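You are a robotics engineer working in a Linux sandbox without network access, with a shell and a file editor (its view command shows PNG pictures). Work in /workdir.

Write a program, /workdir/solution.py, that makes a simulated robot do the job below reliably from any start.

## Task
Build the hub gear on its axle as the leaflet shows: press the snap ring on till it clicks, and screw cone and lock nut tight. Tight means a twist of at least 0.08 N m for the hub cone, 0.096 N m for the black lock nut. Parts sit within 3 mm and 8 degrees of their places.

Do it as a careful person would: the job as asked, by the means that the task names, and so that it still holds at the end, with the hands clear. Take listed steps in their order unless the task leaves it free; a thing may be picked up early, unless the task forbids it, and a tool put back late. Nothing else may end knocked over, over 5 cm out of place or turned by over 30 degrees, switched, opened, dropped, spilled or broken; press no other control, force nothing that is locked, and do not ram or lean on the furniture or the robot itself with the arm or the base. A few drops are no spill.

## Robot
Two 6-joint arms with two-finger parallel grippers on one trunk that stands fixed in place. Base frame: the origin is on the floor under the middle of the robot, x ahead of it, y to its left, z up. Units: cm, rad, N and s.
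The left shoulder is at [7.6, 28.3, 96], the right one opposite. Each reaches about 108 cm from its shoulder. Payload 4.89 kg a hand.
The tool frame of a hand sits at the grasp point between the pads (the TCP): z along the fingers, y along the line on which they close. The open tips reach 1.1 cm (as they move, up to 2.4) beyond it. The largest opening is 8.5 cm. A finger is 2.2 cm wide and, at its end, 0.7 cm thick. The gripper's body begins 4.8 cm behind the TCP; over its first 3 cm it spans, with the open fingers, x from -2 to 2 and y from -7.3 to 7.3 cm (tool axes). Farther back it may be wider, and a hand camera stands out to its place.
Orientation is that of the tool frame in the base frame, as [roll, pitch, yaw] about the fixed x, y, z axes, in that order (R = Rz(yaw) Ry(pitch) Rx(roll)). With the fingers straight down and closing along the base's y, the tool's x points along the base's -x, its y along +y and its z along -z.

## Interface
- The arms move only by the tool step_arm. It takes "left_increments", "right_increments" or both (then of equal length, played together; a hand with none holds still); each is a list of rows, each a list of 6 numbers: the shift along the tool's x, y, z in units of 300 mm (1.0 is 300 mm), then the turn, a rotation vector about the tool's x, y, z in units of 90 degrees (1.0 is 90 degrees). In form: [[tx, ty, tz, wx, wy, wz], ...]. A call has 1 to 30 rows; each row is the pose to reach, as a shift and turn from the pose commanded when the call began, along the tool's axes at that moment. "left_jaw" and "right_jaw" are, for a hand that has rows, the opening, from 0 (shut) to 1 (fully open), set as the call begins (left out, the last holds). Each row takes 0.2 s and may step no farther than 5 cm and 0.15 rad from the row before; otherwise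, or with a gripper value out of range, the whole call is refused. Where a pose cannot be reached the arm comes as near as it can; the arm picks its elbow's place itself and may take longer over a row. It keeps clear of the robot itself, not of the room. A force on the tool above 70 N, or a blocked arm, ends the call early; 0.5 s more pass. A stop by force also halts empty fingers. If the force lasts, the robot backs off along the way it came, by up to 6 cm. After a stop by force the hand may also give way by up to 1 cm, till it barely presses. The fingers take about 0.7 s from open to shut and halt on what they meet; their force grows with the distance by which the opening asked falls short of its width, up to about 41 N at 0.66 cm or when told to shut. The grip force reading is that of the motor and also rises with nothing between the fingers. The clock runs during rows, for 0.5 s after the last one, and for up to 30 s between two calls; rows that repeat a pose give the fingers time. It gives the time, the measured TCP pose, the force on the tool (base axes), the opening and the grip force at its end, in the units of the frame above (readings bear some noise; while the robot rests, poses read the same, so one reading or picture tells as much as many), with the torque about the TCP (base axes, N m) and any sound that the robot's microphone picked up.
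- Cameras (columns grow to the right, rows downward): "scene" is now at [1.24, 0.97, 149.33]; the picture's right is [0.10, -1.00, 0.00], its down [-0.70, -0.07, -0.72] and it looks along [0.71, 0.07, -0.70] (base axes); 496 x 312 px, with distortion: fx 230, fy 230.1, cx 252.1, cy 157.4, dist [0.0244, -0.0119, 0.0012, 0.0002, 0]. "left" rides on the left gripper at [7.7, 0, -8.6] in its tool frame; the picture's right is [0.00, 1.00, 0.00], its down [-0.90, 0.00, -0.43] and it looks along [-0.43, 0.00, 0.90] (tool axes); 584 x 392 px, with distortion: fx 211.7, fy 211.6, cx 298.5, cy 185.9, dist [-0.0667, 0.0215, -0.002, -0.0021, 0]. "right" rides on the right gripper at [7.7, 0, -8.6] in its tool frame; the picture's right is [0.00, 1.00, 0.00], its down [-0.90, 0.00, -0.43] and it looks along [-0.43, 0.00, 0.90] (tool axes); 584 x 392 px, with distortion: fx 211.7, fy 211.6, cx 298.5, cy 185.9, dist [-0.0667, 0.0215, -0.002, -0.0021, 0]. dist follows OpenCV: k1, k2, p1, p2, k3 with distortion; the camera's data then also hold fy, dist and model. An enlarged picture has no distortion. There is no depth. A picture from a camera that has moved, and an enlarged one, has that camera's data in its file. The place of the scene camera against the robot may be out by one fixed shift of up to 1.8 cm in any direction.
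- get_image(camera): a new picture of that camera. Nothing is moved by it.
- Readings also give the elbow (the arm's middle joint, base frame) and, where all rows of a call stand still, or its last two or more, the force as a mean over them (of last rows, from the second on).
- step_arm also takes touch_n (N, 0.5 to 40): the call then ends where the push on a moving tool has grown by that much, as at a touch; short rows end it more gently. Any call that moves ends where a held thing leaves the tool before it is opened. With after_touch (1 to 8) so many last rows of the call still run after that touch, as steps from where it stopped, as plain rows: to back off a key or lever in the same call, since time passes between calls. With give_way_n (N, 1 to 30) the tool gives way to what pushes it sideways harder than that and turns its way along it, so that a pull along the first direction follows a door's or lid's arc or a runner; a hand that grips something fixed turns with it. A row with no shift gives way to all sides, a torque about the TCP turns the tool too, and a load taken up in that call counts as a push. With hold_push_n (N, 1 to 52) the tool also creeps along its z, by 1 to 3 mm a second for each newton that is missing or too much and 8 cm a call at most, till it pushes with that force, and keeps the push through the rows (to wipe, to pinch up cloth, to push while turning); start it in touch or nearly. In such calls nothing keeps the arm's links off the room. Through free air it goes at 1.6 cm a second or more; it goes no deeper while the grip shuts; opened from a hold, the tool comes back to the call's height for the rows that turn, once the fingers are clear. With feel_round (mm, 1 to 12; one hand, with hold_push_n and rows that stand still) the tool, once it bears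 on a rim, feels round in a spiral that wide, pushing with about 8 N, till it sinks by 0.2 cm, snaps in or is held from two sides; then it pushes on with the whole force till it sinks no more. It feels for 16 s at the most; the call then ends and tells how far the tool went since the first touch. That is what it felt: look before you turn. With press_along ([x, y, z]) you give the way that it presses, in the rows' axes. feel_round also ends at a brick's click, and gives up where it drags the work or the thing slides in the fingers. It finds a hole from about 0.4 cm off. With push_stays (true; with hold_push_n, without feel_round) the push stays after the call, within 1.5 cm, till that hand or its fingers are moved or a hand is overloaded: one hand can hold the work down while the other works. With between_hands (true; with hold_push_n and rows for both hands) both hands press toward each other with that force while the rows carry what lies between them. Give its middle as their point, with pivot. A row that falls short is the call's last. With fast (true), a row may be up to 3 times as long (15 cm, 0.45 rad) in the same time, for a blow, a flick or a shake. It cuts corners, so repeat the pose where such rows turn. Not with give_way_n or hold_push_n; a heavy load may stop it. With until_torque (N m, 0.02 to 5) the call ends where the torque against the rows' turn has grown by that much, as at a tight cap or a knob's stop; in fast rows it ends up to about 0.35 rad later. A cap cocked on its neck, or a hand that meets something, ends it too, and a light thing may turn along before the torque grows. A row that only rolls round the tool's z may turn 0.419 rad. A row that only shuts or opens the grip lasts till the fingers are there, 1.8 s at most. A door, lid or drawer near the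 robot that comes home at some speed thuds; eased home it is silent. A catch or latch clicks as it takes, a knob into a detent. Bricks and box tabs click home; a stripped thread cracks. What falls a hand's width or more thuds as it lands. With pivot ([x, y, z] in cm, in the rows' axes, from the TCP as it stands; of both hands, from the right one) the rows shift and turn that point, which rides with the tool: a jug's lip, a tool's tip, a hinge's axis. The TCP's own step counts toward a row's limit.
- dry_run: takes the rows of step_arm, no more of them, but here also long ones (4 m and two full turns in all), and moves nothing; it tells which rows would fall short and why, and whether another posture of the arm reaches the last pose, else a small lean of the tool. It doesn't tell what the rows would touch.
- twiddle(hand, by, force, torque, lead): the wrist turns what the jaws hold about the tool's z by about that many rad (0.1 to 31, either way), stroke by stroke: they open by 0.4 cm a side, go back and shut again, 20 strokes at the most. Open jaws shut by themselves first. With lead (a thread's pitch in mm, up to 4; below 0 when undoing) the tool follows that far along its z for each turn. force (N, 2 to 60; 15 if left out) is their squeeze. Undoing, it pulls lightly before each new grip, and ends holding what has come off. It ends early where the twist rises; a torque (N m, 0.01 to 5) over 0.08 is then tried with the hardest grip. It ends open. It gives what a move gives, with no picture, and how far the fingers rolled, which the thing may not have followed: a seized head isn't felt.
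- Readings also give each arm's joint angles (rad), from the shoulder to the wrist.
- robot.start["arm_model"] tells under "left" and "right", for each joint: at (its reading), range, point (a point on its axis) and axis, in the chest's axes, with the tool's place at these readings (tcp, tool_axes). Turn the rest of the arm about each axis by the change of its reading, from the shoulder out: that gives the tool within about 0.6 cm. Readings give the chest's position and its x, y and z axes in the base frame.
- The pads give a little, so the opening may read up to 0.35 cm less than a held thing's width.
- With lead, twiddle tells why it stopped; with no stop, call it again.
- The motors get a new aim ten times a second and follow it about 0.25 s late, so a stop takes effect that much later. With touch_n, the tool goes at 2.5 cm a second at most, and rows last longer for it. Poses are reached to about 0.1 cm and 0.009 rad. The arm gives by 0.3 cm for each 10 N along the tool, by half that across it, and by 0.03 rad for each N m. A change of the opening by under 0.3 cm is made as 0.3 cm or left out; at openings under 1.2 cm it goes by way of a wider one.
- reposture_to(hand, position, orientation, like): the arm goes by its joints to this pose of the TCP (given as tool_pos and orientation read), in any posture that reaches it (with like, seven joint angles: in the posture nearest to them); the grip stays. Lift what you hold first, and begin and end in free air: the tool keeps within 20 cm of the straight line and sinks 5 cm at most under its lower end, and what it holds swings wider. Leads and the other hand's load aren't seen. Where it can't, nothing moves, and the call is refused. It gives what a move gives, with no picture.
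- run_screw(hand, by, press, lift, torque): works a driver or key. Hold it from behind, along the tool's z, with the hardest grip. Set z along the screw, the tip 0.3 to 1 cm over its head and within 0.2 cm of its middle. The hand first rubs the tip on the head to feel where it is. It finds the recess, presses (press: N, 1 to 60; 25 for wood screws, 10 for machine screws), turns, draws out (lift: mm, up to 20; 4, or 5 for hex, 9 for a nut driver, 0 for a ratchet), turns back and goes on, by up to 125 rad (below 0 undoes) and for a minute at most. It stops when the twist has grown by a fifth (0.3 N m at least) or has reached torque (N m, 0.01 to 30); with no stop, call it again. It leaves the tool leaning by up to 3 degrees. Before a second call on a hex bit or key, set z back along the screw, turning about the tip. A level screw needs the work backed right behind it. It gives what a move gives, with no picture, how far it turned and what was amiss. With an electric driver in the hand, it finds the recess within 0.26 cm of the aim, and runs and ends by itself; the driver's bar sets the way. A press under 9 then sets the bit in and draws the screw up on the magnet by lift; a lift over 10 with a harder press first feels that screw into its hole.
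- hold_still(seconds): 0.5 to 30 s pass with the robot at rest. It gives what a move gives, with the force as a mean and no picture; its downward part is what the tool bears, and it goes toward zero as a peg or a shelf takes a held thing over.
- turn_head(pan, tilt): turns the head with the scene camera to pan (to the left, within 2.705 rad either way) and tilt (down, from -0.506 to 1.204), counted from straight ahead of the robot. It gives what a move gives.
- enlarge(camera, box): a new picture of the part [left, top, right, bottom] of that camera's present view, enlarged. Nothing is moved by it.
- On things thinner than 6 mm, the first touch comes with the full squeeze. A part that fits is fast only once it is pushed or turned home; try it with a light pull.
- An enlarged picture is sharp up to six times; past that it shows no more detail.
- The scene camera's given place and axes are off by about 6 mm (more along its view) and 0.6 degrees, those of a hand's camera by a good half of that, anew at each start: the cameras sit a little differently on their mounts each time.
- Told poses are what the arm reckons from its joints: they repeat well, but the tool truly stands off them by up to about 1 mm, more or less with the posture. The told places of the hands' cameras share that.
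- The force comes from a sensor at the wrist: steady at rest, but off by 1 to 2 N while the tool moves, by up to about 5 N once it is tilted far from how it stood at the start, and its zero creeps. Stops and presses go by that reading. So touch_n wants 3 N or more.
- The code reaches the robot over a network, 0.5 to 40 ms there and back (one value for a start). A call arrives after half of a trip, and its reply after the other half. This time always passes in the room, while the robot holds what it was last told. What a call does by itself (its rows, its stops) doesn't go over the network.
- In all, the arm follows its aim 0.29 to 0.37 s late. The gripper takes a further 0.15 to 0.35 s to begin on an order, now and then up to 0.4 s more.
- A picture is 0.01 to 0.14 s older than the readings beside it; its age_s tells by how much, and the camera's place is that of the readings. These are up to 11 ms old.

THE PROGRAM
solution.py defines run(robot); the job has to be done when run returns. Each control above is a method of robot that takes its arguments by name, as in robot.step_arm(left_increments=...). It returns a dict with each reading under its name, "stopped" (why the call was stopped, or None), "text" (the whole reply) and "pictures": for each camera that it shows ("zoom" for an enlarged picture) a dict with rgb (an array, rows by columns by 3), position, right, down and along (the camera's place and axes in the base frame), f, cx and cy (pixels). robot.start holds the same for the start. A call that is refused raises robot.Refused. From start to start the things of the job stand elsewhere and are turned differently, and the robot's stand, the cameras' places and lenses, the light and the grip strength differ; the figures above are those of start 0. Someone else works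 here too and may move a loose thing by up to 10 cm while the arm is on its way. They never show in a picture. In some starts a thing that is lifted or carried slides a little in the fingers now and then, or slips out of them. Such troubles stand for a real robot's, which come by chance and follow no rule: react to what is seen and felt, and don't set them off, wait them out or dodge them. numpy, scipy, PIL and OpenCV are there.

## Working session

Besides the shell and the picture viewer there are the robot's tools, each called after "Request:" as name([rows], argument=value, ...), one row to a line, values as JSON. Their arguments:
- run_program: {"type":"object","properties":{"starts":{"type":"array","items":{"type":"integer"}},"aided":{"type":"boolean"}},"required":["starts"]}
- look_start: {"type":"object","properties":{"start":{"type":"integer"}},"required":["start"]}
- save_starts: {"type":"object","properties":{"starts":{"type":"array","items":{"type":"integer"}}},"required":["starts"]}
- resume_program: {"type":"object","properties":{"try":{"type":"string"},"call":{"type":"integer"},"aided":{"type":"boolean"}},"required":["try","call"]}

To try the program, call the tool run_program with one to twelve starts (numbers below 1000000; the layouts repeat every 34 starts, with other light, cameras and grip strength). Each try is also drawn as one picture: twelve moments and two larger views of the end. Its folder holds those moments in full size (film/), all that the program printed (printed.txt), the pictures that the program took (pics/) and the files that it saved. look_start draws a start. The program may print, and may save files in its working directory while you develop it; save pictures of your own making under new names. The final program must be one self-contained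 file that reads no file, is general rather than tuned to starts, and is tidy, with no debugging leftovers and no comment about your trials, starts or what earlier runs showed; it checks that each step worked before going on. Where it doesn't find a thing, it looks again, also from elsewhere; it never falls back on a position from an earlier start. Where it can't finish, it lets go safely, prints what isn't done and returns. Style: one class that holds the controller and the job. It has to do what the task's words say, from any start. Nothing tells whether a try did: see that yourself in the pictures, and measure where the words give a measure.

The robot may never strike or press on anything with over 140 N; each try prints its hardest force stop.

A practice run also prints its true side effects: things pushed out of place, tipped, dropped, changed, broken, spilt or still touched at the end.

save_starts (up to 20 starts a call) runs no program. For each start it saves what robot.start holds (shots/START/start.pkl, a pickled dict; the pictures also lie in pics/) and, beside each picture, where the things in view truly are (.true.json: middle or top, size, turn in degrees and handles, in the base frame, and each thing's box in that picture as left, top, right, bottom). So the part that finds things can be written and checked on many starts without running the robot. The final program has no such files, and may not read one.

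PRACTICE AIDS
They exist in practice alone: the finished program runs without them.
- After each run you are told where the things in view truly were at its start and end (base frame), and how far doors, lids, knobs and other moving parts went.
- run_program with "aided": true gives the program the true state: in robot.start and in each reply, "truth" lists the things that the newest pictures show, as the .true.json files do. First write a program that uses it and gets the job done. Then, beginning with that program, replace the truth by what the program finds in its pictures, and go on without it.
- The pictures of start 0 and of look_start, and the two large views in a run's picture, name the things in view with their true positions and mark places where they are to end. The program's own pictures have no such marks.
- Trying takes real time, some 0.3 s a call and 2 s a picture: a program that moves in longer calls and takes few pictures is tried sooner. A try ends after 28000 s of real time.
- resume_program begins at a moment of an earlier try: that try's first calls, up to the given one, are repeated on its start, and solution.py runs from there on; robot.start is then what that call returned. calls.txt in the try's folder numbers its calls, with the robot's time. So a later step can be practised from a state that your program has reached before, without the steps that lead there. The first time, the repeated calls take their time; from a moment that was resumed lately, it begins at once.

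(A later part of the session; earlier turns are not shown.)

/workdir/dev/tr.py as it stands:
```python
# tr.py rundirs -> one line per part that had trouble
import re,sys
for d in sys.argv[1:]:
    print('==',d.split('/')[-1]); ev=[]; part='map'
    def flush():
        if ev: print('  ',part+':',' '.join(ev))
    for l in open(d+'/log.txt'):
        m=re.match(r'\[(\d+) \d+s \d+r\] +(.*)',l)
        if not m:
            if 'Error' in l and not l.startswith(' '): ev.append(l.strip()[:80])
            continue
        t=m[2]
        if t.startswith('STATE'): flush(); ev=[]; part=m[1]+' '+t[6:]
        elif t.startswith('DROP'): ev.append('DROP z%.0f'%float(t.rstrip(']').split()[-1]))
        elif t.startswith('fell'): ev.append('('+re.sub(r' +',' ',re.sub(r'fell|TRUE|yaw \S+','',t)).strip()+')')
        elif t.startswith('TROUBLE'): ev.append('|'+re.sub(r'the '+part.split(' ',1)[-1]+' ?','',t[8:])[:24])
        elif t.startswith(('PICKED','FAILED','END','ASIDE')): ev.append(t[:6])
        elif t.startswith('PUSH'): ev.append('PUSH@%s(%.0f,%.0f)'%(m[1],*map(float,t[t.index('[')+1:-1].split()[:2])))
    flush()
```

```bash
cd /workdir; cat src/h_job.py
```

```text
    # ------------------------------------------------------------ planning a grip

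    def seat_poses(self, part):
        """The poses in which a part may end."""
        guide = self.stand if part.guide == "axle" else self.where[part.guide]
        with_carrier = part.guide == "planet carrier" or part.name == "clutch"
        yaw = yaw_of(self.where["planet carrier"] if with_carrier else self.stand)
        base = pose([*guide[:2, 3], self.stand[2, 3]], UP * yaw)
        count = part.form.fold if part.form.fold > 1 or part.name == "snap ring" else 24
        return [base @ part.seat @ pose(turn=UP * 2 * np.pi * k / count) for k in range(count)]

    def over_axle(self, T, gap):
        """A part's pose raised till its underside is that far over the axle's end."""
        return shifted(T, UP * (self.stand[2, 3] + AXLE_TOP + gap - T[2, 3]))

    def on_stand(self, T):
        x, y, z = apply(inverse(self.stand), T[:3, 3])
        return np.hypot(x, y) < 3.5 and z > 3

    def way_out(self, T, tool):
        """The shift that lifts a part clear, as nearly upward as the pads' faces allow."""
        height = self.over_axle(T, 1.5)[2, 3] - T[2, 3] if self.on_stand(T) else 3.5
        return unit(UP - tool[2, 1] * tool[:3, 1]) * height

    def let_go_height(self, tool_at_seat, boxes, points):
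        """How far above its seat a part must be let go for the hand to stay clear."""
        lowest = np.inf
        for rise in (9, 7, 5.5, 4.5, 3.5, 3, 2.5, 2.1, 1.8, 1.5, 1.3, 1.1, 0.9, 0.7, 0.55, 0.4, 0.3, 0.2, 0.1, 0):
            if self.clearance(shifted(tool_at_seat, UP * rise), boxes, points) < 0.07:
                break
            lowest = rise
        return lowest

    def best_seat(self, hand, part, grip, seats, drop_at, limit=np.inf):
        """Of (cost, seat) pairs the one that suits a grip best; the seat is None if none costs under the limit."""
        chosen = None
        for cost, seat in seats:
            put = seat @ grip
            least = self.spare(hand, put, self.over_axle(seat, 1.6) @ grip)
            cost += 0.15 * abs(self.posture(hand, put).roll) + 0.3 * max(3.0 - least, 0) + max(1.8 - least, 0)
            if least > 0.1 and cost < limit:
                drop = drop_at(tuple(put.round(3).flat))
                cost += drop * (0.5 if part.guide == "axle" else 1.5)
                if drop < 2.6 and cost < limit:
                    limit, chosen = cost, seat
        return limit, chosen

    def drops(self, part):
        """Gives let_go_height for a part as a function of the hand's pose, written as a flat tuple."""
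        boxes, points = self.hand_boxes(part.width + 0.2, part.width + 0.4), self.obstacles(part.name, self.stand)
        return cache(lambda put: self.let_go_height(np.reshape(put, (4, 4)), boxes, points))

    def tried(self, T):
        """A cost for a pose of the hand that is like those that have failed on this part."""
        return sum(max(3 - 0.4 * apart(T, failed), 0) for failed in self.missed)

    def plan(self, part, grips, seats, play=0.9):
        """The best hand and grip for a part, with the best of the seats if there are any; None if none will do.

        The fingers come down opened by play more than the grip's width."""
        lying = self.where[part.name]
        poses = [T for T in (lying, flipped(part.form, lying)) if T[2, 2] > -0.7] if part.reversible else [lying]
        points, drop_at = self.obstacles(part.name, lying), self.drops(part)
        shut = -0.2 if self.on_stand(lying) else 0.3
        boxes = {width: self.hand_boxes(width + play, width + shut) for width in {way[1] for way in grips}}
        chosen, lowest = None, np.inf
        for (cost, width, grip), T, hand in product(sorted(grips, key=lambda way: way[0]), poses, HANDS):
            take, seat = T @ grip, None
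            cost += 0.3 * (hand in self.parked) + 3 * (1 + take[2, 2])
            if cost >= lowest or take[2, 2] > -0.3 or abs(take[2, 1]) > 0.6:
                continue
            approach = [shifted(take, share * self.way_out(T, take)) for share in (0, 0.15, 0.4, 1)]
            cost += 0.15 * abs(self.posture(hand, take).roll) + self.tried(take)
            if cost >= lowest or self.tried(take) > 5 or self.spare(hand, take, approach[-1]) < 0.25:
                continue
            gap = self.clearance(take, boxes[width], points)
            cost += 5 * max(0.25 - gap, 0)
            if (gap < -0.03 or cost >= lowest
                    or not self.is_free(hand, approach, boxes[width], points, min(gap, 0.1) - 0.02)):
                continue
            if seats:
                cost, seat = self.best_seat(hand, part, grip, [(cost, S) for S in seats], drop_at, lowest)
            if cost < lowest:
                chosen, lowest = Record(hand=hand, lying=T, width=width, play=play, grip=grip, seat=seat), cost
                chosen.info = 'cost %.1f gap %.2f' % (cost, gap) + (' drop %.1f spare %.1f' % (drop_at(tuple((seat @ grip).round(3).flat)), self.spare(hand, seat @ grip, self.over_axle(seat, 1.6) @ grip)) if seats else '') #dev
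        if chosen: self.log('PLAN', part.name, chosen.hand, 'lean %.0f' % (180 - np.degrees(lean_of(chosen.grip))), chosen.info)
        return chosen

    def seat_in_reach(self, hand, wish):
        """The seat for a part as it now sits in the fingers: the one wished for, unless another suits far better."""
        load = self.held[hand]
        seats = [(min(apart(wish, T), 1.5), T) for T in self.seat_poses(load.part)]
        seat = self.best_seat(hand, load.part, inverse(load.pose), seats, self.drops(load.part))[1]
        if seat is None:
            raise RuntimeError(f"the {load.part.name} cannot be brought onto the axle in this grip")
        return seat

    # ------------------------------------------------------------ taking and fitting a part

    def take(self, part, plan):
        """Picks a part up, after a last look at it."""
        hand, form, T = plan.hand, part.form, plan.lying
        out = self.way_out(T, T @ plan.grip)
        self.missed.append(T @ plan.grip)
        above, wide = shifted(T @ plan.grip, out), min(plan.width + 2.5, OPEN)
        roomy = self.clearance(above, self.hand_boxes(wide), self.obstacles(part.name, T)) > 0.4
        self.travel(hand, above, jaw=wide if roomy else plan.width + plan.play)
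        view = self.look(hand, apply(T, UP * form.height / 2), form.radius + 0.6)
        view.screens = self.stack() if self.on_stand(T) else []
        score, T = locate([view], form, T, [0.3, 0.3, 0, 0, 0, 0.05 * bool(form.fold)])
        self.note("pre " + part.name, view, form, T, score, (T - plan.lying)[:3, 3])
        if score < 0.35 - 2 * form.wire:
            raise RuntimeError(f"the {part.name} is not where it was")
        self.where[part.name], take = T, T @ plan.grip
        self.move(hand, shifted(take, 0.75 * out), jaw=plan.width + plan.play)
        self.move(hand, take, step=0.5, touch_n=6)
        self.log("down", (inverse(take) @ self.tool(hand))[:3, 3], self.force(hand))
        if np.linalg.norm((self.tool(hand) - take)[:3, 3]) > 0.4:
            raise RuntimeError(f"something is in the way of the {part.name}")
        self.grip(hand, take, plan)
        self.log("grip", self.opening(hand), self.reading[f"{hand}_grip_force"], self.force(hand))
        if not self.squeezes(hand) or abs(self.opening(hand) - plan.width) > 0.3:
            raise RuntimeError(f"the {part.name} is not gripped as meant")
        self.held[hand] = Record(part=part, width=plan.width, pose=inverse(self.tool(hand)) @ T)
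        self.way = [self.where.pop(part.name)]
        self.move(hand, shifted(take, out), step=0.8)
        self.see_held(hand)
        self.missed.pop()

    def grip(self, hand, take, plan):
        """Shuts the fingers. On the bare board they are pressed down, or their rounded tips ride over a thin part."""
        height = self.height_of(take, self.hand_boxes(plan.width))
        if height > 0.12:
            self.set_jaw(hand, plan.width - 0.45)
            if self.squeezes(hand):
                self.set_jaw(hand, 0)
            return
        for depth in (0.13, 0.65, 0.35, 0.13):
            self.move(hand, shifted(take, UP * 0.5), jaw=plan.width + plan.play)
            self.move(hand, shifted(take, -UP * (height + depth)), step=0.3)
            self.set_jaw(hand, plan.width - 0.45)
            self.log("pinch", depth, self.opening(hand), self.reading[f"{hand}_grip_force"], self.force(hand))
            self.move(hand, shifted(take, UP * 0.15), step=0.3)
            if self.squeezes(hand):
                return

    def stack(self, without=None):
        """The shapes and poses of the axle and what is on it."""
        return [(AXLE, self.stand)] * (without != "axle") + [(PART[name].form, self.where[name])
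                                                             for name in self.built if name != without]

    def squeezes(self, hand):
        return self.reading[f"{hand}_grip_force"] > 6

    def holds(self, hand):
        load = self.held[hand]
        return bool(load) and self.squeezes(hand) and self.opening(hand) > 0.5 * load.width

    def see_held(self, hand):
        """Sees how a part sits between the pads, where it may have slid and tipped."""
        load = self.held[hand]
        if not self.holds(hand):
            raise RuntimeError(f"the {load.part.name} slipped out of the fingers")
        form, tool = load.part.form, self.tool(hand)
        view = self.look(hand, apply(tool @ load.pose, UP * form.height / 2), form.radius + 0.5)
        view.camera = facing(0) @ inverse(tool) @ view.camera
        guess, slack = facing(0) @ load.pose, [0.3, 0.3, 0.2, 0.03, 0.1, 0.1 * bool(form.fold)]
        starts = [guess @ pose(turn=UP * turn) for turn in ((0, -0.13, 0.13) if form.fold > 1 else (0,))]
        score, T = best(locate([view], form, start, [0.3, 0.3, 0.02, 0, 0, slack[5]], 0.25) for start in starts)
        if not form.wire:
            score, T = settle([view], form, T, slack)
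        slid = best(locate([view], form, nudge(start, [0, 0, z, 0, tip, 0], form.height / 2), slack, 0.6)
                    for start in (starts if score < 0.45 else [T])
                    for z, tip in product((-0.3, 0, 0.3), np.arange(-2, 3) * 0.15))
        if slid[0] > score + 0.1 + form.wire:
            score, T = slid
        T = kept_in_range(view, form, T, guess)
        self.note("held " + load.part.name, view, form, T, score, (T - guess)[:3, 3], np.degrees(turn_of(T @ inverse(guess))), self.truth(load.part))
        if score < 0.3:
            raise RuntimeError(f"the {load.part.name} sits badly in the fingers")
        load.pose = inverse(facing(0)) @ T

    def see_guide(self, hand, seat):
        """Looks past a held part at what it is to go onto, and notes where that stands."""
        load = self.held[hand]
        guide = load.part.guide
        form, T = (AXLE, self.stand) if guide == "axle" else (PART[guide].form, self.where[guide])
        middle = apply(T, UP * (form.height - 1.0))
        above = self.over_axle(seat, 1.6) @ inverse(load.pose)
        points, boxes = self.obstacles(near=seat), self.hand_boxes(self.opening(hand), load=load)
        choices = [(-9.0, above)]
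        for distance in (0, 1.5, 3, 4.5, 6):
            for offset in around(distance, np.arange(12 if distance else 1) * np.pi / 6):
                goal = shifted(above, [*offset, 0])
                if self.spare(hand, goal) < 0.3 or not self.is_free(hand, [goal], boxes, points, 0.5):
                    continue
                camera = self.camera_pose(hand, goal)
                trial = Record(f=100.0, centre=np.array([130.0, 85.0]), size=np.array([260, 170]), camera=camera,
                               blind=np.zeros((170, 260), np.uint8), screens=[(load.part.form, goal @ load.pose)])
                blind_fingers(trial, goal, self.opening(hand))
                relative = inverse(camera) @ T
                share = len(outline(trial, form, relative)[0]) / len(seen_edges(form, inverse(relative)[:3, 3]))
                slant = np.arccos(unit(camera[:3, 3] - middle)[2])
                choices.append((4 * share - abs(slant - 0.3) - 0.03 * distance, goal))
        self.travel(hand, best(choices)[1])
        self.see_held(hand)
        view = self.look(hand, middle, max(form.radius + 0.6, 1.8))
        view.screens = self.stack(guide) + [(load.part.form, self.tool(hand) @ load.pose)]
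        yaws = (0, -0.15, 0.15) if form.fold else (0,)
        score, found = best(locate([view], form, T @ pose(turn=UP * yaw), [0.2, 0.2, 0.03, 0, 0, 0.1 * bool(form.fold)])
                            for yaw in yaws)
        self.note("guide " + guide, view, form, found, score, (found - T)[:3, 3], np.degrees(yaw_of(inverse(T) @ found)))
        if score < 0.3:
            raise RuntimeError(f"the {guide} is not where it was")
        found[2, 3] = T[2, 3]
        if guide == "axle":
            self.stand = found
        else:
            self.where[guide] = found

    def rise(self, hand, seat):
        """How far a held part is above its seat."""
        return (self.tool(hand) @ self.held[hand].pose - seat)[2, 3]

    def sink(self, hand, seat, start, end, ledges, **options):
        """Lowers a held part between two heights over its seat, slowly where it may catch."""
        heights = [start]
        while heights[-1] > end:
            nearest = min(abs(heights[-1] - ledge - 0.1) for ledge in (*ledges, end))
            heights.append(max(heights[-1] - (0.15 if nearest < 0.45 else 0.45), end))
        rows = [shifted(seat, UP * height) @ inverse(self.held[hand].pose) for height in heights]
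        return self.follow(hand, self.line(hand, self.aim[hand], rows[0], 0.5) + rows, **options)

    def fit_on(self, hand, seat):
        """Lowers a held part as far as the fingers can follow it; gives its seat."""
        part = self.held[hand].part
        top = AXLE_TOP - part.seat[2, 3]
        on_axle = part.form.tubes[0, 0] < 0.6 and not part.seat[:2, 3].any()
        ledges = [height for height in (top * on_axle, part.catch) if height]
        offsets = (0, 0), (0, 0), (0, 0), (0.13, 0), (-0.13, 0), (0, 0), (0, 0.13), (0, -0.13)
        for attempt, offset in enumerate(offsets):
            if attempt in (0, 2, 5):
                seat = self.seat_in_reach(hand, seat)
                self.see_guide(hand, seat)
                seat = self.seat_in_reach(hand, seat)
                self.move(hand, self.over_axle(seat, 1.2) @ inverse(self.held[hand].pose))
                drop = self.drops(part)(tuple((seat @ inverse(self.held[hand].pose)).round(3).flat)) + 0.04
            aim = shifted(seat, [*offset, 0])
            self.sink(hand, aim, self.rise(hand, seat), drop, ledges, touch_n=6)
            self.log("  sunk", self.rise(hand, seat), drop, ledges, (self.tool(hand) @ self.held[hand].pose - aim)[:2, 3], self.force(hand), self.truth(part))
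            before = np.inf
            while drop + 0.15 < self.rise(hand, seat) < before - 0.2:
< truncated lines 253-318 >
...       near, above = shifted(goal, UP * 0.7), shifted(goal, UP * 3.5)
            if self.spare(hand, goal, above) > 0.5 and self.is_free(hand, [near, above], boxes, points, 0.1):
                self.log('ASIDE', place[:3, 3], np.degrees(lean_of(place)), np.degrees(lean_of(goal)))
                self.travel(hand, above)
                drop = self.let_go_height(goal, boxes, points) + 0.03
                self.move(hand, shifted(goal, UP * drop), step=0.5, touch_n=6)
                self.where[load.part.name] = self.board @ place
                self.way = [self.board @ place]
                return self.let_go(hand, 4.0)
        raise RuntimeError(f"there is no room to set the {load.part.name} down")

    def pushes(self, part, points):
        """The level shifts that would bring a part to a freer spot, each with what it gains.

        At the leaflet's foot that is toward one of its ends."""
        T = self.where[part.name]
        hull, spot, found = apply(T, part.form.hull), self.spot_of(part, T), []
        others = [apply(at, PART[name].form.hull) for name, at in self.where.items() if name != part.name]
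        trees = cKDTree(points[points[:, 2] > hull[:, 2].min() + 0.3]), cKDTree(np.vstack(others))
        shifts = [(-x / 3, x, y) for x, y in around(3, np.arange(12) * np.pi / 6)]
        if within(spot - self.leaflet[:2, 3], LEAFLET_AREA, 5.0):
            shifts += [(0.3 * min(abs(spot[1] + y - self.leaflet[1, 3]), 24.5) - 0.08 * abs(y), 0, y)
                       for y in np.arange(-25.5, 26, 1.5) if abs(y) > 2]
        for gain, x, y in shifts:
            by, end = self.board[:3, :3] @ [x, y, 0], spot + [x, y]
            room = np.array([[tree.query(hull + way * unit(by))[0].min() for tree in trees]
                             for way in np.arange(0, np.hypot(x, y) + 0.1, 0.75)])
            if ((room > np.minimum(room[0] - 0.15, 0.5)).all() and within(end, BENCH_AREA, -part.form.radius)
                    and ground(end) <= ground(spot) and not within(end - self.leaflet[:2, 3], LEAFLET_AREA)):
                found.append((gain + min(room[-1, 0], 3), by))
        return found

    def plan_push(self, part):
        """The best hand, pose and shift to push a part with the shut fingertips."""
        T = self.where[part.name]
        hull, points, boxes = apply(T, part.form.hull), self.obstacles(part.name, T), self.hand_boxes(0)
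        heights = max(hull[:, 2].min() + 0.25, hull[:, 2].mean() - 0.4), self.board[2, 3] + 0.15
        pushes, choices = self.pushes(part, points), []
        for hand, z, tool in product(HANDS, heights, pushing_poses()):
            tool = shifted(tool, [*hull[:, :2].mean(0), z])
            if self.spare(hand, tool) > 0.3 and self.is_free(hand, [tool], boxes, points, 0.05):
                ease = 2 * lean_of(tool) - abs(z - heights[0]) - self.tried(tool)
                choices += [(gain + ease + abs(unit(by) @ tool[:3, 1]), (hand, tool, by)) for gain, by in pushes]
        for _, (hand, tool, by) in ranked(choices):
            start = tool
            while gap_to(boxes, apply(inverse(start), np.vstack([hull, hull - 1.5 * UP]))) < 0.2:
                start = shifted(start, -0.3 * unit(by))
            steps = by + 3 * UP, *np.linspace(by, 0, int(np.linalg.norm(by)) + 1), 3 * UP
            poses = [shifted(start, step) for step in steps]
            if self.spare(hand, *poses) > 0.3 and self.is_free(hand, poses, boxes, points, 0.05):
                self.missed.append(tool)
                return hand, start, by
        raise RuntimeError(f"the {part.name} lies out of reach")

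    def push_clear(self, part):
        """Pushes a part that cannot be gripped to a freer spot."""
        T, (hand, start, by) = self.where[part.name], self.plan_push(part)
        self.log("PUSH", hand, 180 - np.degrees(lean_of(start)), by @ self.board[:3, :3])
        self.travel(hand, shifted(start, 3 * UP), jaw=0.01)
        self.move(hand, start, step=0.5, touch_n=6)
        self.move(hand, shifted(self.aim[hand], by), step=0.3, touch_n=10)
        self.where[part.name], self.way = shifted(T, (self.tool(hand) - start)[:3, 3] - 0.3 * unit(by)), [T]
        self.move(hand, shifted(self.aim[hand], 3 * UP - 0.6 * unit(by)), step=0.8)

    def move_aside(self, part):
        """Brings a part that lies awkwardly to where it can be gripped better."""
        grips = rough_grips(part)
        plan = self.plan(part, grips, []) or self.plan(part, grips, [], play=0.45)
        if not plan:
            return self.push_clear(part)
        self.take(part, plan)
        self.put_aside(plan.hand, on_peg=np.linalg.norm((plan.lying - self.board @ part.home)[:3, 3]) > 0.3)

    def mount_part(self, part, again):
        """Takes a part from where it lies to its seat and checks it there."""
        play = 0.9 if part.name in TWIST else 0.28
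        if again > 1:
            self.find_stand()
        last = self.where.get(part.name, self.stand @ part.seat)
        if again and self.on_stand(last):
            seat = min(self.seat_poses(part), key=lambda T: apart(T, last))
            if self.is_seated(self.nearest_hand(seat[:3, 3]), part, seat, play):
                return
        if (again or part.name in LOOSE) and not self.on_stand(self.where.get(part.name, self.stand)):
            self.find(part)
        if len(self.missed) > 1:
            self.find_neighbours(part)
        plan = self.plan(part, all_turns(fitting_grips(part), part.flats), self.seat_poses(part))
        if not plan:
            self.move_aside(part)
            raise RuntimeError(f"the {part.name} could not be taken to the axle as it lay")
        self.take(part, plan)
        seat = self.fit_on(plan.hand, plan.seat)
        self.let_go(plan.hand, self.way_off_axle(plan.hand))
        if not self.is_seated(plan.hand, part, seat, play):
            raise RuntimeError(f"the {part.name} does not sit right")

    # ------------------------------------------------------------ snap ring and threads

    def turn_over(self, part):
        """Takes a part whose two faces look alike off the axle and lays it down with the other one up."""
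        self.move_aside(part)
        self.find(part)
        self.where[part.name] = max(self.where[part.name], flipped(part.form, self.where[part.name]), key=lean_of)
        self.move_aside(Record(**{**vars(part), "reversible": False}))

    def press_snap_ring(self, part, again):
        """Presses on the ring with both fingertips till it is heard to snap, which it does only right way up."""
        if again % 3 == 2 and self.on_stand(self.where.get(part.name, self.stand)):
            self.turn_over(part)
        if again:
            self.mount_part(part, again)
        ring, opening = self.where[part.name], 3.5
        top, points, boxes = apply(ring, UP * part.form.height), self.obstacles(near=ring), self.hand_boxes(opening)
        choices = []
        for hand, lean, heading in product(HANDS, SMALL_LEANS, np.radians(np.arange(-90, 91, 15))):
            T = pose(top) @ facing(heading, lean) @ pose([-PAD * min(lean / 0.06, 1), 0, -tip_reach(opening)])
            if (self.spare(hand, T, shifted(T, UP * 4)) > 0.2
                    and self.is_free(hand, [shifted(T, UP)], boxes, points, 0.1)):
                turn = abs(wrap(self.posture(hand, T).roll - again, np.pi))
                choices.append((-lean - 0.01 * (turn + (hand in self.parked)), (hand, T)))
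        if not choices:
            raise RuntimeError("the snap ring is out of reach")
        hand, T = best(choices)[1]
        self.travel(hand, shifted(T, UP * 4), jaw=opening)
        self.move(hand, shifted(T, UP * 0.5))
        self.move(hand, shifted(T, UP * -0.3), step=0.2, touch_n=6)
        self.log("touch", (self.tool(hand) - T)[:3, 3], self.force(hand), self.sounds)
        for force in (36, 52):
            if "snap" not in self.sounds:
                self.follow(hand, [self.aim[hand]] * 4, hold_push_n=force, press_along=(-UP @ T[:3, :3]).tolist())
                self.log("press", force, (self.tool(hand) - T)[:3, 3], self.force(hand), self.opening(hand), self.sounds)
        self.move(hand, shifted(T, UP * 4), jaw=opening + 0.6)
        if "snap" not in self.sounds:
            raise RuntimeError("the snap ring did not click")

    def turning_pose(self, part):
        """The hand that can turn a nut on the axle, its pose at the start of a stroke and the stroke's angle."""
        nut = self.where[part.name]
        points, boxes = self.obstacles(part.name, nut), self.hand_boxes(part.width + 0.9)
        for lean in SMALL_LEANS:
            stroke, choices = np.pi if lean < 0.08 else np.pi / 3, []
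            for hand, k in product(HANDS, range(6)):
                down = facing(yaw_of(nut) + k * np.pi / 3) @ pose([0, 0, -tip_reach(part.width)])
                tips = nut[:3, 3] + UP * (part.low + 0.08 + 0.8 * lean)
                start = pose(tips, lean * np.cross(self.posture(hand, shifted(down, tips)).outward, UP)) @ down
                poses = [start @ pose(turn=UP * stroke * share) for share in np.linspace(0, 1, 13)]
                if (self.spare(hand, *poses, shifted(start, UP * 2.2)) > 0.15
                        and self.is_free(hand, poses, boxes, points, 0)):
                    choices.append((-abs(self.posture(hand, poses[6]).roll) - (hand in self.parked), (hand, start)))
            if choices:
                return (*best(choices)[1], stroke)
        raise RuntimeError(f"the {part.name} is out of reach")

    def run_down(self, part):
        """Turns a nut down its thread, stroke by stroke, till it meets resistance at its seat."""
        hand, start, stroke = self.turning_pose(part)
        nut = self.where[part.name]
        left = nut[2, 3] - (self.stand @ part.seat)[2, 3]
        self.travel(hand, shifted(start, UP * 2.2), jaw=part.width + 1.0)
        angle, sunk, stops = 0.0, 0.0, 0
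        while stops < (1 if sunk > left - 0.15 else 3) and sunk < left + 0.3:
            self.move(hand, shifted(start, -UP * min(sunk, left)) @ pose(turn=UP * wrap(angle, np.pi / 3)), step=0.6)
            reply = self.order("twiddle", hand=hand, by=stroke, lead=10 * PITCH, torque=0.08)
            self.aim[hand], self.aim_weight[hand] = self.tool(hand), 1
            angle += reply["fingers rolled"]
            if reply["stopped"]: self.log("twiddled", angle, left, (self.tool(hand) - start)[:3, 3], wrap(yaw_of(inverse(start) @ self.tool(hand)) - angle, np.pi / 3), self.force(hand), self.opening(hand))
            sunk, stops = angle * PITCH / 2 / np.pi, stops + 1 if reply["stopped"] else 0
        self.move(hand, shifted(self.aim[hand], UP * self.way_off_axle(hand)), step=0.6, jaw=part.width + 1.0)
        if not self.is_seated(hand, part, pose(nut[:3, 3] - UP * left, UP * (yaw_of(nut) - angle)), 0.2):
            raise RuntimeError(f"the {part.name} does not run down its thread")

    def twist(self, hand):
        """The torque about the upright that the wrist feels, as a mean of several readings."""
        readings = [dict(self.reading)] + [self.order("hold_still", seconds=0.5) for _ in range(2)]
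        return np.mean([reading[f"{hand}_wrist_torque"][2] for reading in readings])

    def screw(self, part, again):
        """Runs a nut down, then turns it on in small steps till it holds well over the twist asked for."""
        if again:
            self.mount_part(part, again)
        self.run_down(part)
        hand, start, _ = self.turning_pose(part)
        self.travel(hand, shifted(start, UP * 2.2), jaw=part.width + 1.0)
        self.move(hand, start, step=0.6)
        rest, twist = self.twist(hand), 0.0
        self.set_jaw(hand, 0)
        self.log('gripped', rest, self.reading[f"{hand}_wrist_torque"][2], self.opening(hand))
        for angle in np.arange(1, 11) * 0.025:
            if twist < 1.6 * TWIST[part.name]:
                self.follow(hand, [start @ pose(turn=UP * angle)])
                twist = self.twist(hand) - rest
                self.log('step', angle, twist, self.force(hand), self.opening(hand))
        self.set_jaw(hand, part.width + 1.0)
        self.move(hand, shifted(self.aim[hand], UP * self.way_off_axle(hand)), step=0.6)
        if twist < 1.25 * TWIST[part.name]:
            raise RuntimeError(f"the {part.name} is not tight")

    # ------------------------------------------------------------ the job

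    def recover(self):
        """Frees and lifts the hands after a step went wrong; a part that is still held is set down."""
        for hand in set(HANDS) - self.parked:
            load, tool = self.held[hand], self.tool(hand)
            lift = self.way_off_axle(hand) if self.on_stand(tool) else max(self.board[2, 3] + 7 - tool[2, 3], 0.5)
            if self.holds(hand):
                self.move(hand, shifted(tool, UP * lift), step=0.8)
                self.put_aside(hand, on_peg=True)
                continue
            if load:
                self.way.append(tool)
                if np.hypot(*(tool - self.stand)[:2, 3]) > 5:
                    self.where[load.part.name] = self.way[0]
            self.let_go(hand, lift)

    def persist(self, step, part):
        """Does a step, and begins it anew from a safe state if it goes wrong."""
        self.missed, self.way, self.blocked = [], [], []
        for again in range(TRIES):
            try:
                if again:
                    self.recover()
                return step(part, again)
            except (RuntimeError, ValueError) as trouble:
                print(f"{part.name}: {trouble}")
                self.log("TROUBLE", trouble, "" if isinstance(trouble, RuntimeError) else traceback.format_exc())
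        raise RuntimeError(f"the {part.name} could not be fitted")

    def withdraw(self):
        """Takes both hands clear; what one still holds is first lowered till it touches down."""
        for hand in HANDS:
            with suppress(RuntimeError):
                if self.holds(hand):
                    self.move(hand, placed(self.aim[hand], [*self.aim[hand][:2, 3], BENCH_HEIGHT]), step=0.5, touch_n=6)
                    self.let_go(hand, self.way_off_axle(hand))
                self.park(hand)

    def build(self):
        try:
            self.take_stock(self.map_bench())
            for part in PARTS:
                self.snapshot(part.name)
                self.persist(self.mount_part, part)
                if part.name == "snap ring":
                    self.persist(self.press_snap_ring, part)
                if part.name in TWIST:
                    self.persist(self.screw, part)
                self.built.append(part.name)
            print("The hub is built.")
        except (RuntimeError, ValueError) as trouble:
            print(f"Stopped: {trouble}. Not done: {', '.join(p.name for p in PARTS if p.name not in self.built)}.")
            with suppress(RuntimeError, ValueError):
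                if any(self.held.values()):
                    self.recover()
        self.withdraw()
```

```bash
cd /workdir && cat dev/hooks.py; sed -n '/^\[398/,/^\[510/p' runs/029_start11/log.txt | cut -c1-220 | head -70
```

```text
import pickle, time, traceback, json
np.set_printoptions(suppress=True, linewidth=200, precision=3)
class Dev(HubBuilder):
    n = 0
    def __init__(self, robot):
        self.lf = open('log.txt', 'w'); self.cf = open('replies.txt', 'w'); self.calls = 0; self.t0 = time.time(); self.true = {}
        for c in ('left', 'right', 'scene'):
            if c not in robot.start.setdefault('pictures', {}):
                r = robot.get_image(camera=c); robot.start['pictures'][c] = r['pictures'][c]
        if 'left_tool_pos' not in robot.start:
            robot.start.update({k: v for k, v in robot.hold_still(seconds=0.5).items() if k != 'pictures'})
        super().__init__(robot)
    def log(self, *a):
        print('[%d %.0fs %.0fr]' % (self.calls, self.reading['clock'], time.time() - self.t0), *[round(float(x), 3) if isinstance(x, (float, np.floating)) else x for x in a], file=self.lf, flush=True)
    def order(self, control, **a):
        r = super().order(control, **a); self.calls += 1
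        print('##', self.calls, control, {k: (v if 'incr' not in k else (len(v), np.round(v[-1], 4).tolist())) for k, v in a.items()}, '\n' + r['text'], file=self.cf, flush=True)
        odd = [l for l in r['text'].split('\n') if not l.startswith(('clock', 'left_', 'right_', 'chest', 'head', 'left joints', 'right joints')) and 'times; it has' not in l]
        if odd: self.log('   >>', control, odd)
        return r
    def note(self, name, view, form, T, score, *more):
        self.n += 1; fn = '%03d_%s' % (self.n, name.replace(' ', '_'))
        self.log(fn, score, *more)
        ok, png = cv2.imencode('.png', view.rgb)
        pickle.dump(dict(png=png, f=view.f, centre=view.centre, told=view.told, camera=view.camera, blind=cv2.imencode('.png', view.blind)[1], screens=[(vars(f), t) for f, t in view.screens], form=vars(form) if form else None, T=T, board=self.board, score=score, truth=self.reading.get('truth'), reading={k: v for k, v in self.reading.items() if k.startswith(('left_', 'right_'))}), open(fn + '.pkl', 'wb'))
    def true_pose(self, part):
        c = [t for t in self.reading.get('truth', []) if t['name'] == 'black ' + part.name or part.name.startswith(t['name']) and (t['name'] == 'planet gear' or t['name'] == part.name)]
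        if not c: return None
        return c[min(int(part.name[-1]) - 1, len(c) - 1)] if part.name[-1].isdigit() else c[0]
    def truth(self, part):
        t = self.true_pose(part)
        if t is None: return ''
        return 'TRUE %s z %s yaw %.0f tilt %s' % (apply(inverse(self.board), t['centre'])[:2].round(2), np.round(np.array(t['foot_top_z']) - 75.2, 1), wrap(t['yaw'] + 90 - np.degrees(yaw_of(self.board)), 360), t['tilt'])
    def snapshot(self, tag):
        self.log('STATE', tag)
        d = dict(offset={k: v.tolist() for k, v in self.offset.items()}, mount={k: v.tolist() for k, v in self.mount.items()}, fix={k: v.tolist() for k, v in self.fix.items()}, board=self.board.tolist(), stand=self.stand.tolist(), leaflet=self.leaflet.tolist(), where={k: v.tolist() for k, v in self.where.items()}, built=self.built, parked=list(self.parked), calls=self.calls,
                 held={h: l and (l.part.name, l.pose.tolist()) for h, l in self.held.items()})
        open('state_%d.txt' % self.calls, 'w').write(repr(d))
    def restore(self, d):
        self.fix = {k: np.array(v) for k, v in d['fix'].items()}; self.board = np.array(d['board']); self.where = {k: np.array(v) for k, v in d['where'].items()}
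        self.stand = np.array(d.get('stand', d['board'])); self.leaflet = np.array(d.get('leaflet', pose([0, -.5, 0])))
        self.mount = {k: np.array(v) for k, v in d['mount'].items()}
        self.offset = {k: np.array(v) for k, v in d['offset'].items()}
        self.aim = {h: self.tool(h) for h in HANDS}
        self.built = d['built']; self.parked = set(d['parked']); self.calls = d['calls']
        self.held = {h: l and Record(part=PART[l[0]], width=PART[l[0]].width, pose=np.array(l[1])) for h, l in d['held'].items()}
    def true_board(self):
        s = self
        A = np.array([p.home[:2, 3] for p in LANDMARKS if s.true_pose(p)]); Q = np.array([s.true_pose(p)['centre'][:2] for p in LANDMARKS if s.true_pose(p)])
        a = A - A.mean(0); b = Q - Q.mean(0); th = np.arctan2((a[:, 0] * b[:, 1] - a[:, 1] * b[:, 0]).sum(), (a * b).sum())
        return pose([*Q.mean(0), 75.2], UP * th) @ pose([*-A.mean(0), 0])
[398 1250s 2015r] PICKED sun gear
[398 1250s 2015r] STATE lock nut
[398 1250s 2015r] PLAN lock nut right lean 0 cost 0.3 gap 0.25 drop 0.0 spare 11.2
[402 1263s 2023r] 062_pre_lock_nut 0.795 [ 0.034 -0.028  0.   ]
[404 1267s 2025r] down [-0.017  0.035  0.042] [0.  0.5 0.7]
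[406 1270s 2031r] grip 1.6 50.6 [0.  0.5 0.7]
[408 1272s 2036r] 063_held_lock_nut 0.808 [ 0.014  0.008 -0.001] [-0.091 -0.19  -0.16 ] 
[410 1283s 2051r] DROP lock nut [3.056021291669472, 2.2]
[412 1286s 2053r]    >> get_image ['taken']
[412 1286s 2053r]    fell TRUE [8.55 3.23] z [-1.2 -0.4] yaw -85 tilt 0
[413 1292s 2056r] TROUBLE dumped 
[421 1311s 2072r] 064_find_lock_nut 0.684 [ 8.554  3.214 -1.188] 0.0
[421 1311s 2072r] 065_find_lock_nut 0.684 [ 8.554  3.214 -1.188] 0.0
[421 1311s 2072r] 066_find_lock_nut 0.684 [ 8.554  3.214 -1.188] 0.0
[421 1311s 2108r] PUSH left 10.0 [ 0.  22.5  0. ]
[431 1370s 2145r] TROUBLE rough 
[439 1388s 2162r] 067_find_lock_nut 0.0 [ 7.589 25.041  1.165] 0.0
[439 1388s 2162r] 068_find_lock_nut 0.0 [ 7.589 25.041  1.165] 0.0
[439 1388s 2162r] 069_find_lock_nut 0.0 [ 7.589 25.041  1.165] 0.0
[459 1434s 2219r] candidates [(np.float64(0.85), [8.5, 3.2]), (np.float64(0.59), [9.1, -7.0]), (np.float64(0.46), [3.2, -3.6]), (0.0, [-2.5, 0.4]), (0.0, [-8.4, 3.4])]
[465 1466s 2242r] 070_find_lock_nut 0.621 [ 8.511  3.23  -1.094] 0.0
[465 1466s 2242r] 071_find_lock_nut 0.621 [ 8.511  3.23  -1.094] 0.0
[465 1466s 2242r] 072_find_lock_nut 0.621 [ 8.511  3.23  -1.094] 0.0
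[465 1466s 2268r] PUSH left 10.0 [ 0.  22.5  0. ]
[472 1516s 2300r] TROUBLE rough 
[481 1536s 2316r] 073_find_lock_nut 0.0 [ 8.235 25.931 -0.   ] 0.0
[481 1536s 2316r] 074_find_lock_nut 0.0 [ 8.235 25.931 -0.   ] 0.0
[481 1536s 2316r] 075_find_lock_nut 0.0 [ 8.235 25.931 -0.   ] 0.0
[501 1582s 2387r] candidates [(np.float64(0.87), [8.5, 3.2]), (np.float64(0.59), [9.1, -7.0]), (np.float64(0.41), [-3.9, -3.4]), (0.0, [-8.5, 3.4]), (0.0, [-1.5, 0.1])]
[507 1615s 2409r] 076_find_lock_nut 0.614 [ 8.523  3.227 -1.151] 0.0
[507 1615s 2409r] 077_find_lock_nut 0.614 [ 8.523  3.227 -1.151] 0.0
[507 1615s 2409r] 078_find_lock_nut 0.614 [ 8.523  3.227 -1.151] 0.0
[507 1615s 2435r] PUSH left 10.0 [ 0.  22.5  0. ]
[515 1668s 2468r] TROUBLE rough 
[523 1678s 2477r] 079_find_lock_nut 0.0 [ 8.203 24.925 -0.009] 0.0
[523 1678s 2477r] 080_find_lock_nut 0.0 [ 8.203 24.925 -0.009] 0.0
[523 1678s 2477r] 081_find_lock_nut 0.0 [ 8.203 24.925 -0.009] 0.0
[543 1724s 2568r] candidates [(np.float64(0.83), [8.5, 3.2]), (np.float64(0.58), [9.1, -6.9]), (np.float64(0.43), [-3.5, -3.3]), (np.float64(0.13), [17.7, 14.7]), (0.0, [-1.3, 0.3])]
[549 1753s 2589r] 082_find_lock_nut 0.634 [ 8.527  3.229 -1.16 ] 0.0
[549 1753s 2589r] 083_find_lock_nut 0.634 [ 8.527  3.229 -1.16 ] 0.0
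[549 1753s 2589r] 084_find_lock_nut 0.634 [ 8.527  3.229 -1.16 ] 0.0
[549 1753s 2648r] PUSH left 32.0 [ 0.  22.5  0. ]
[557 1816s 2692r] TROUBLE rough 
[566 1834s 2709r] 085_find_lock_nut 0.0 [ 8.613 25.211 -1.283] 0.0
[566 1834s 2709r] 086_find_lock_nut 0.0 [ 8.613 25.211 -1.283] 0.0
[566 1834s 2709r] 087_find_lock_nut 0.0 [ 8.613 25.211 -1.283] 0.0
[586 1880s 2764r] candidates [(np.float64(0.83), [8.5, 3.2]), (np.float64(0.58), [9.0, -6.9]), (np.float64(0.43), [-3.4, -3.3]), (np.float64(0.49), [20.4, 6.7]), (0.0, [-1.3, 0.3])]
[592 1910s 2784r] 088_find_lock_nut 0.546 [ 8.524  3.224 -1.154] 0.0
[592 1910s 2784r] 089_find_lock_nut 0.546 [ 8.524  3.224 -1.154] 0.0
[592 1910s 2784r] 090_find_lock_nut 0.546 [ 8.524  3.224 -1.154] 0.0
[592 1910s 2820r] PUSH left 10.0 [ 0.  22.5  0. ]
[599 1963s 2849r] TROUBLE rough 
[607 1978s 2859r] 091_find_lock_nut 0.0 [ 8.136 25.536 -1.498] 0.0
[607 1978s 2859r] 092_find_lock_nut 0.0 [ 8.136 25.536 -1.498] 0.0
[607 1978s 2859r] 093_find_lock_nut 0.0 [ 8.136 25.536 -1.498] 0.0
[627 2023s 2908r] candidates [(np.float64(0.83), [8.5, 3.2]), (np.float64(0.59), [9.1, -7.0]), (np.float64(0.51), [-3.4, -3.8]), (np.float64(0.13), [16.7, 15.1]), (0.0, [-8.5, 3.4])]
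[633 2048s 2923r] 094_find_lock_nut 0.628 [ 8.519  3.234 -1.11 ] 0.0
[633 2048s 2923r] 095_find_lock_nut 0.628 [ 8.519  3.234 -1.11 ] 0.0
[633 2048s 2923r] 096_find_lock_nut 0.628 [ 8.519  3.234 -1.11 ] 0.0
[633 2048s 2936r] PUSH left 10.0 [ 0.  22.5  0. ]
[640 2092s 2961r] TROUBLE rough 
[649 2111s 2974r] 097_find_lock_nut 0.0 [ 7.152 26.283 -0.806] 0.0
[649 2111s 2974r] 098_find_lock_nut 0.0 [ 7.152 26.283 -0.806] 0.0
[649 2111s 2974r] 099_find_lock_nut 0.0 [ 7.152 26.283 -0.806] 0.0
[669 2156s 3011r] candidates [(np.float64(0.86), [8.5, 3.2]), (np.float64(0.59), [9.0, -6.9]), (np.float64(0.47), [3.3, -3.6]), (np.float64(0.26), [15.1, 12.4]), (0.0, [-1.3, 0.4])]
[675 2181s 3026r] 100_find_lock_nut 0.623 [ 8.515  3.216 -1.117] 0.0
[675 2181s 3026r] 101_find_lock_nut 0.623 [ 8.515  3.216 -1.117] 0.0
[675 2181s 3026r] 102_find_lock_nut 0.623 [ 8.515  3.216 -1.117] 0.0
[675 2181s 3053r] PUSH left 45.0 [ 0.  22.5  0. ]
[682 2225s 3076r] TROUBLE rough 
```

```bash
cd /workdir && python3 dev/tr.py runs/029_* | sed 's/ |rough //g; s/|lies out of reach /OOR/g; s/|is not to be found /NF/g' | cut -c1-330; sed -n 250,320p src/h_job.py
```

```text
== 029_start0
   69 hub cone: DROP z2 () |dumped  ASIDE  PICKED
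   117 clutch: DROP z2 ([ 7.75 -2.46] z [-0.2 1.1] tilt 5) |dumped  PUSH@140(0,-6) ASIDE  PICKED
   173 lock nut: DROP z2 ([ 8.55 -3.37] z [-0.2 1. ] tilt 15) |dumped  PUSH@197(0,-21) PUSH@234(0,-3) PUSH@262(0,-3) PUSH@288(0,-3) PUSH@316(0,-3) PUSH@342(0,-3) PUSH@368(0,-3) PUSH@396(0,-3) PUSH@423(0,-3) FAILED
   429 planet gear 1: DROP z2 ([8.46 0.23] z [-0.7 0.7] tilt 12) |dumped  PUSH@452(-0,24) NF NF NF NF NF NF NF NF FAILED
== 029_start11
   69 clutch: DROP z2 ([ 8.45 -1.29] z [-1.2 1.3] tilt 36) |dumped  PUSH@96(-0,-22) PUSH@127(-0,-18) PUSH@161(-0,-18) PUSH@193(-0,-18) PUSH@226(-0,-18) PUSH@260(-0,-18) PUSH@293(-0,-18) PUSH@325(-0,-18) PUSH@359(-0,-18) FAILED
   368 sun gear: |slipped out of the finge ASIDE  PICKED
   398 lock nut: DROP z2 ([8.55 3.23] z [-1.2 -0.4] tilt 0) |dumped  PUSH@421(0,22) PUSH@465(0,22) PUSH@507(0,22) PUSH@549(0,22) PUSH@592(0,22) PUSH@633(0,22) PUSH@675(0,22) PUSH@716(0,22) PUSH@758(0,22) FAILED
   767 hub cone: DROP z2 ([8.96 1.96] z [-1.8 1.5] tilt 50) |dumped  PUSH@795(0,21) PUSH@812(-0,-3) PUSH@825(0,3) PUSH@837(0,4) ASIDE  PICKED
== 029_start14
   70 sun gear: DROP z2 ([ 8.59 -3.04] z [-1.2 -0.2] tilt 180) |dumped  PUSH@109(-0,26) PUSH@150(-0,26) PUSH@192(-0,26) PUSH@233(-0,26) PUSH@274(-0,26) PUSH@316(-0,26) PUSH@357(-0,26) PUSH@398(-0,26) PUSH@439(-0,26) FAILED
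   449 lock washer: DROP z2 ([ 8.69 -2.04] z [-1.5 0.6] tilt 47) |dumped  PUSH@472(-0,21) PUSH@512(-0,9) OOR OOR OOR OOR OOR OOR OOR FAILED
   630 planet gear 3: DROP z2 ([ 8.56 -0.42] z [-1.3 0.7] tilt 61) |dumped  PUSH@669(-0,22) PUSH@722(-0,22) PUSH@769(-0,22) PUSH@835(-0,22) PUSH@876(-0,16) PUSH@911(-0,16) PUSH@947(-0,16) PUSH@983(-0,16) PUSH@1025(-0,16) FAILED
   1034 hub cone: DROP z2 () |there is no free way for OOR OOR OOR OOR OOR OOR OOR OOR OOR FAILED
== 029_start18
   69 planet gear 3: DROP z2 ([8.47 3.72] z [-0.5 0.9] tilt 16) |dumped  ASIDE  PICKED
   105 lock nut: DROP z2 ([8.18 3.59] z [-1.6 0.8] tilt 90) |dumped  PUSH@127(-0,21) ASIDE  ASIDE  PICKED
   177 sun gear: DROP z2 ([ 8.41 -1.91] z [-0.3 0.7] tilt 2) |dumped  ASIDE  PICKED
   217 planet gear 1: DROP z2 ([8.45 1.81] z [-0.4 0.8] tilt 8) |dumped  ASIDE  PICKED
== 029_start22
   69 spring collar: DROP z2 ([ 8.87 -3.02] z [-1.2 -0.8] tilt 180) |dumped  PUSH@90(-0,24) PUSH@128(-0,24) PUSH@167(-0,24) PUSH@206(-0,24) PUSH@243(-0,24) PUSH@281(-0,24) PUSH@320(-0,24) PUSH@357(0,-26) PUSH@399(-0,24) FAILED
   409 clutch: DROP z2 ([8.31 1.53] z [-1.4 1.5] tilt 36) |dumped  PUSH@431(-0,15) PUSH@444(-0,15) PUSH@471(-0,14) PUSH@486(0,-3) PUSH@498(-0,3) PUSH@513(0,-3) PUSH@525(-0,3) PUSH@539(0,-3) ASIDE  FAILED
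   567 planet gear 1: DROP z2 ([ 8.46 -3.03] z [-1.2 -0.2] tilt 0) |dumped  PUSH@589(0,-26) PUSH@631(-0,21) PUSH@668(0,-26) PUSH@710(0,-26) PUSH@752(-0,21) PUSH@788(0,-26) PUSH@831(0,-26) PUSH@873(-0,21) PUSH@910(0,-26) FAILED
   922 lock washer: DROP z2 ([8.62 1.97] z [-1.2 -1. ] tilt 0) |dumped  PUSH@943(-0,15) PUSH@976(-0,15) PUSH@1008(-0,15) PUSH@1042(-0,15) PUSH@1074(-0,15) PUSH@1107(-0,14) PUSH@1140(-0,15) PUSH@1174(-0,15) PUSH@1206(-0,15) FAILED
== 029_start29
   69 lock washer: DROP z2 ([8.08 3.48] z [-1.6 0.8] tilt 57) |dumped  PUSH@93(-0,18) PUSH@132(-0,18) PUSH@170(-0,18) PUSH@208(-0,18) PUSH@247(-0,18) PUSH@285(-0,18) PUSH@322(-0,12) PUSH@358(-0,18) PUSH@396(-0,18) FAILED
   405 clutch spring: DROP z3 ([ 8.44 -3.12] z [-0.8 1.4] tilt 35) |dumped  ASIDE  PICKED
   463 planet gear 1: DROP z2 ([ 8.45 -1.62] z [-0.5 0.8] tilt 9) |dumped  PUSH@487(0,-24) ASIDE  ASIDE  PICKED
   574 spring collar: DROP z2 ([8.78 3.88] z [-0.2 0.7] tilt 13) |dumped  OOR OOR OOR OOR OOR OOR OOR OOR OOR FAILED
== 029_start3
   69 clutch spring: DROP z2 ([ 8.33 -4.05] z [-0.8 1.3] tilt 28) |dumped  OOR OOR OOR OOR OOR OOR OOR NF NF FAILED
   529 lock washer: DROP z2 ([ 8.48 -1.25] z [-1.4 0.4] tilt 43) |dumped  PUSH@552(0,8) PUSH@583(0,-24) PUSH@624(0,-24) PUSH@665(0,-24) PUSH@706(0,-24) PUSH@747(0,-24) PUSH@788(0,-24) PUSH@829(-0,4) PUSH@858(0,-24) FAILED
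   869 clutch: DROP z2 ([ 8.39 -3.35] z [-1.2 1.3] tilt 36) |dumped  PUSH@895(0,-18) PUSH@926(-0,-15) PUSH@942(0,-3) PUSH@960(0,-3) PUSH@987(-0,3) PUSH@1015(-0,3) PUSH@1048(-0,3) PUSH@1074(-0,3) PUSH@1106(-0,3) FAILED
   1114 spring collar: |is not where it was  ASIDE  PICKED
== 029_start6
   69 lock washer: DROP z2 ([ 8.44 -3.73] z [-1.4 0.4] tilt 41) |dumped  OOR OOR OOR OOR OOR OOR OOR OOR OOR FAILED
   160 clutch: DROP z2 ([ 7.81 -2.87] z [-0.3 1.3] tilt 10) |dumped  PUSH@183(-0,-3) PUSH@199(-0,-3) PUSH@212(-0,-3) PUSH@226(-0,-15) PUSH@263(-0,-14) PUSH@300(-0,-12) PUSH@338(-0,-10) PUSH@377(-0,-12) PUSH@415(-0,-12) FAILED
   425 sun gear: DROP z2 ([ 8.68 -1.14] z [-1.2 0.4] tilt 90) |dumped  NF NF NF OOR NF PUSH@941(0,26) PUSH@982(0,24) PUSH@1021(0,22) PUSH@1062(0,24) FAILED
   1072 planet gear 3: DROP z2 ([8.51 2.49] z [-1.2 -0.2] tilt 0) |dumped  PUSH@1096(0,20) PUSH@1129(0,20) PUSH@1164(0,21) PUSH@1204(0,21) PUSH@1241(0,20) PUSH@1274(0,20) PUSH@1308(0,21) PUSH@1345(0,20) PUSH@1378(0,9) FAILED
            self.log("  sunk", self.rise(hand, seat), drop, ledges, (self.tool(hand) @ self.held[hand].pose - aim)[:2, 3], self.force(hand), self.truth(part))
            before = np.inf
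            while drop + 0.15 < self.rise(hand, seat) < before - 0.2:
                before = self.rise(hand, seat)
                self.sink(hand, aim, before, drop, [*ledges, before], touch_n=10, give_way_n=3)
                self.log("  pushed", self.rise(hand, seat), (self.tool(hand) @ self.held[hand].pose - aim)[:2, 3], self.force(hand), self.truth(part))
            if not self.holds(hand):
                raise RuntimeError(f"the {part.name} slipped out of the fingers")
            if self.rise(hand, seat) < max(drop + 0.2, min(ledges) - 0.3):
                return seat
            self.note("stuck", self.look(hand, (self.tool(hand) @ self.held[hand].pose)[:3, 3], 3), part.form, self.tool(hand) @ self.held[hand].pose, 0)
            lift = top + 1.6 - self.rise(hand, seat) if attempt in (1, 4, 7) else 0.6
            self.move(hand, shifted(self.aim[hand], UP * lift), step=0.8)
        raise RuntimeError(f"the {part.name} does not go on")

    def let_go(self, hand, lift):
        """Opens the fingers a little and draws them straight up."""
        self.set_jaw(hand, self.opening(hand) + 0.45)
        self.held[hand] = None
        self.move(hand, shifted(self.aim[hand], UP * lift), step=1.2)

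    def way_off_axle(self, hand):
        return max(self.stand[2, 3] + AXLE_TOP + 4.0 - self.aim[hand][2, 3], 0.5)

    def is_seated(self, hand, part, seat, play):
        """Looks from two sides whether a part sits level on the axle, at most by play above its seat."""
        self.where[part.name] = shifted(seat, UP * max(self.where.get(part.name, seat)[2, 3] - seat[2, 3], 0))
        form, middle = part.form, apply(seat, UP * part.form.height)
        side, views = np.arctan2(*(self.camera_pose(hand, self.aim[hand])[:2, 3] - middle[:2])[::-1]), []
        side = np.pi + np.clip(wrap(side - np.pi), -1.0, 1.0)
        for x, y in (around(0.3, [side + 0.5])[0], around(0.75, [side - 0.5])[0]):
            self.view_from(hand, middle, [x, y, 1], 15)
            views.append(self.look(hand, middle, form.radius + 1.0))
            views[-1].screens = self.stack(part.name)
        keyed, enough = form.fold in (1, 4) and not form.wire, SEATED_MATCH.get(part.name, 0.38)
        score, T = best(locate(views, form, seat @ spin, [0.2, 0.2, 0.1, 0, 0, 0.2 * bool(form.fold)])
                        for spin in spins(form, 48 // form.fold if keyed else 1 if form.wire else 6))
        fits = [locate(views, form, shifted(seat, UP * z) @ spin, [0.3, 0.3, 0.4, 0.15, 0.15, 0.2],
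                       0.4 if score > enough else 3.0) for z, spin in product((0, 0.3, 0.6, 1.0, 1.6), spins(form, 3))]
        amiss = best([(score + 0.1 + form.wire, None), *(pair for pair in fits if not self.is_another(part, pair[1]))])
        if amiss[1] is not None:
            score, T = amiss
        for view in views: self.note("after " + part.name, view, form, T, score, (T - seat)[:3, 3], np.degrees(turn_of(inverse(seat) @ T)), self.truth(part))
        if score < enough:
            del self.where[part.name]
            return False
        self.where[part.name], miss = T, (T - seat)[:3, 3]
        askew = keyed and abs(wrap(yaw_of(inverse(seat) @ T), 2 * np.pi / form.fold)) > 0.11
        return np.hypot(*miss[:2]) < 0.3 and -0.4 < miss[2] < play and lean_of(T) < 0.12 and not askew

    def free_spots(self, radius):
        """Spots on the board with room for a part of this radius, or with the most room that there is."""
        spots = grid(-10.5, 4.2, -29, 28, 1.0)
        room = np.minimum(cKDTree(apply(inverse(self.board), self.obstacles())[:, :2]).query(spots)[0], 4.5)
        order = np.argsort(spots[:, 0] + 0.1 * np.abs(spots[:, 1]) - 8 * room)
        return spots[order][room[order] > min(radius + 0.5, room.max() - 0.7)][:60:4]

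    def put_aside(self, hand, on_peg):
        """Sets a held part down as upright as it can: a thin one on its peg if allowed, else on the board."""
        load, points, boxes = self.held[hand], self.obstacles(), self.hand_boxes(self.opening(hand) + 0.5)
        form, spots = load.part.form, self.free_spots(load.part.form.radius)
        tools = [facing(*np.radians(angles)) for angles in product(range(-180, 180, 30), range(-85, 61, 5))]
        turns = [T @ load.pose for T in sorted(tools, key=lambda T: lean_of(T @ load.pose) - 0.1 * lean_of(T))]
        places = [placed(turn, load.part.home[:3, 3]) for turn in turns
                  if on_peg and load.part.low < 0 and lean_of(turn) < 0.08]
        places += [set_down(form, placed(turn, [*spot, 0])) for turn, spot in product(turns, spots)]
        for place in places:
            goal = self.board @ place @ inverse(load.pose)
            near, above = shifted(goal, UP * 0.7), shifted(goal, UP * 3.5)
            if self.spare(hand, goal, above) > 0.5 and self.is_free(hand, [near, above], boxes, points, 0.1):
                self.log('ASIDE', place[:3, 3], np.degrees(lean_of(place)), np.degrees(lean_of(goal)))
```

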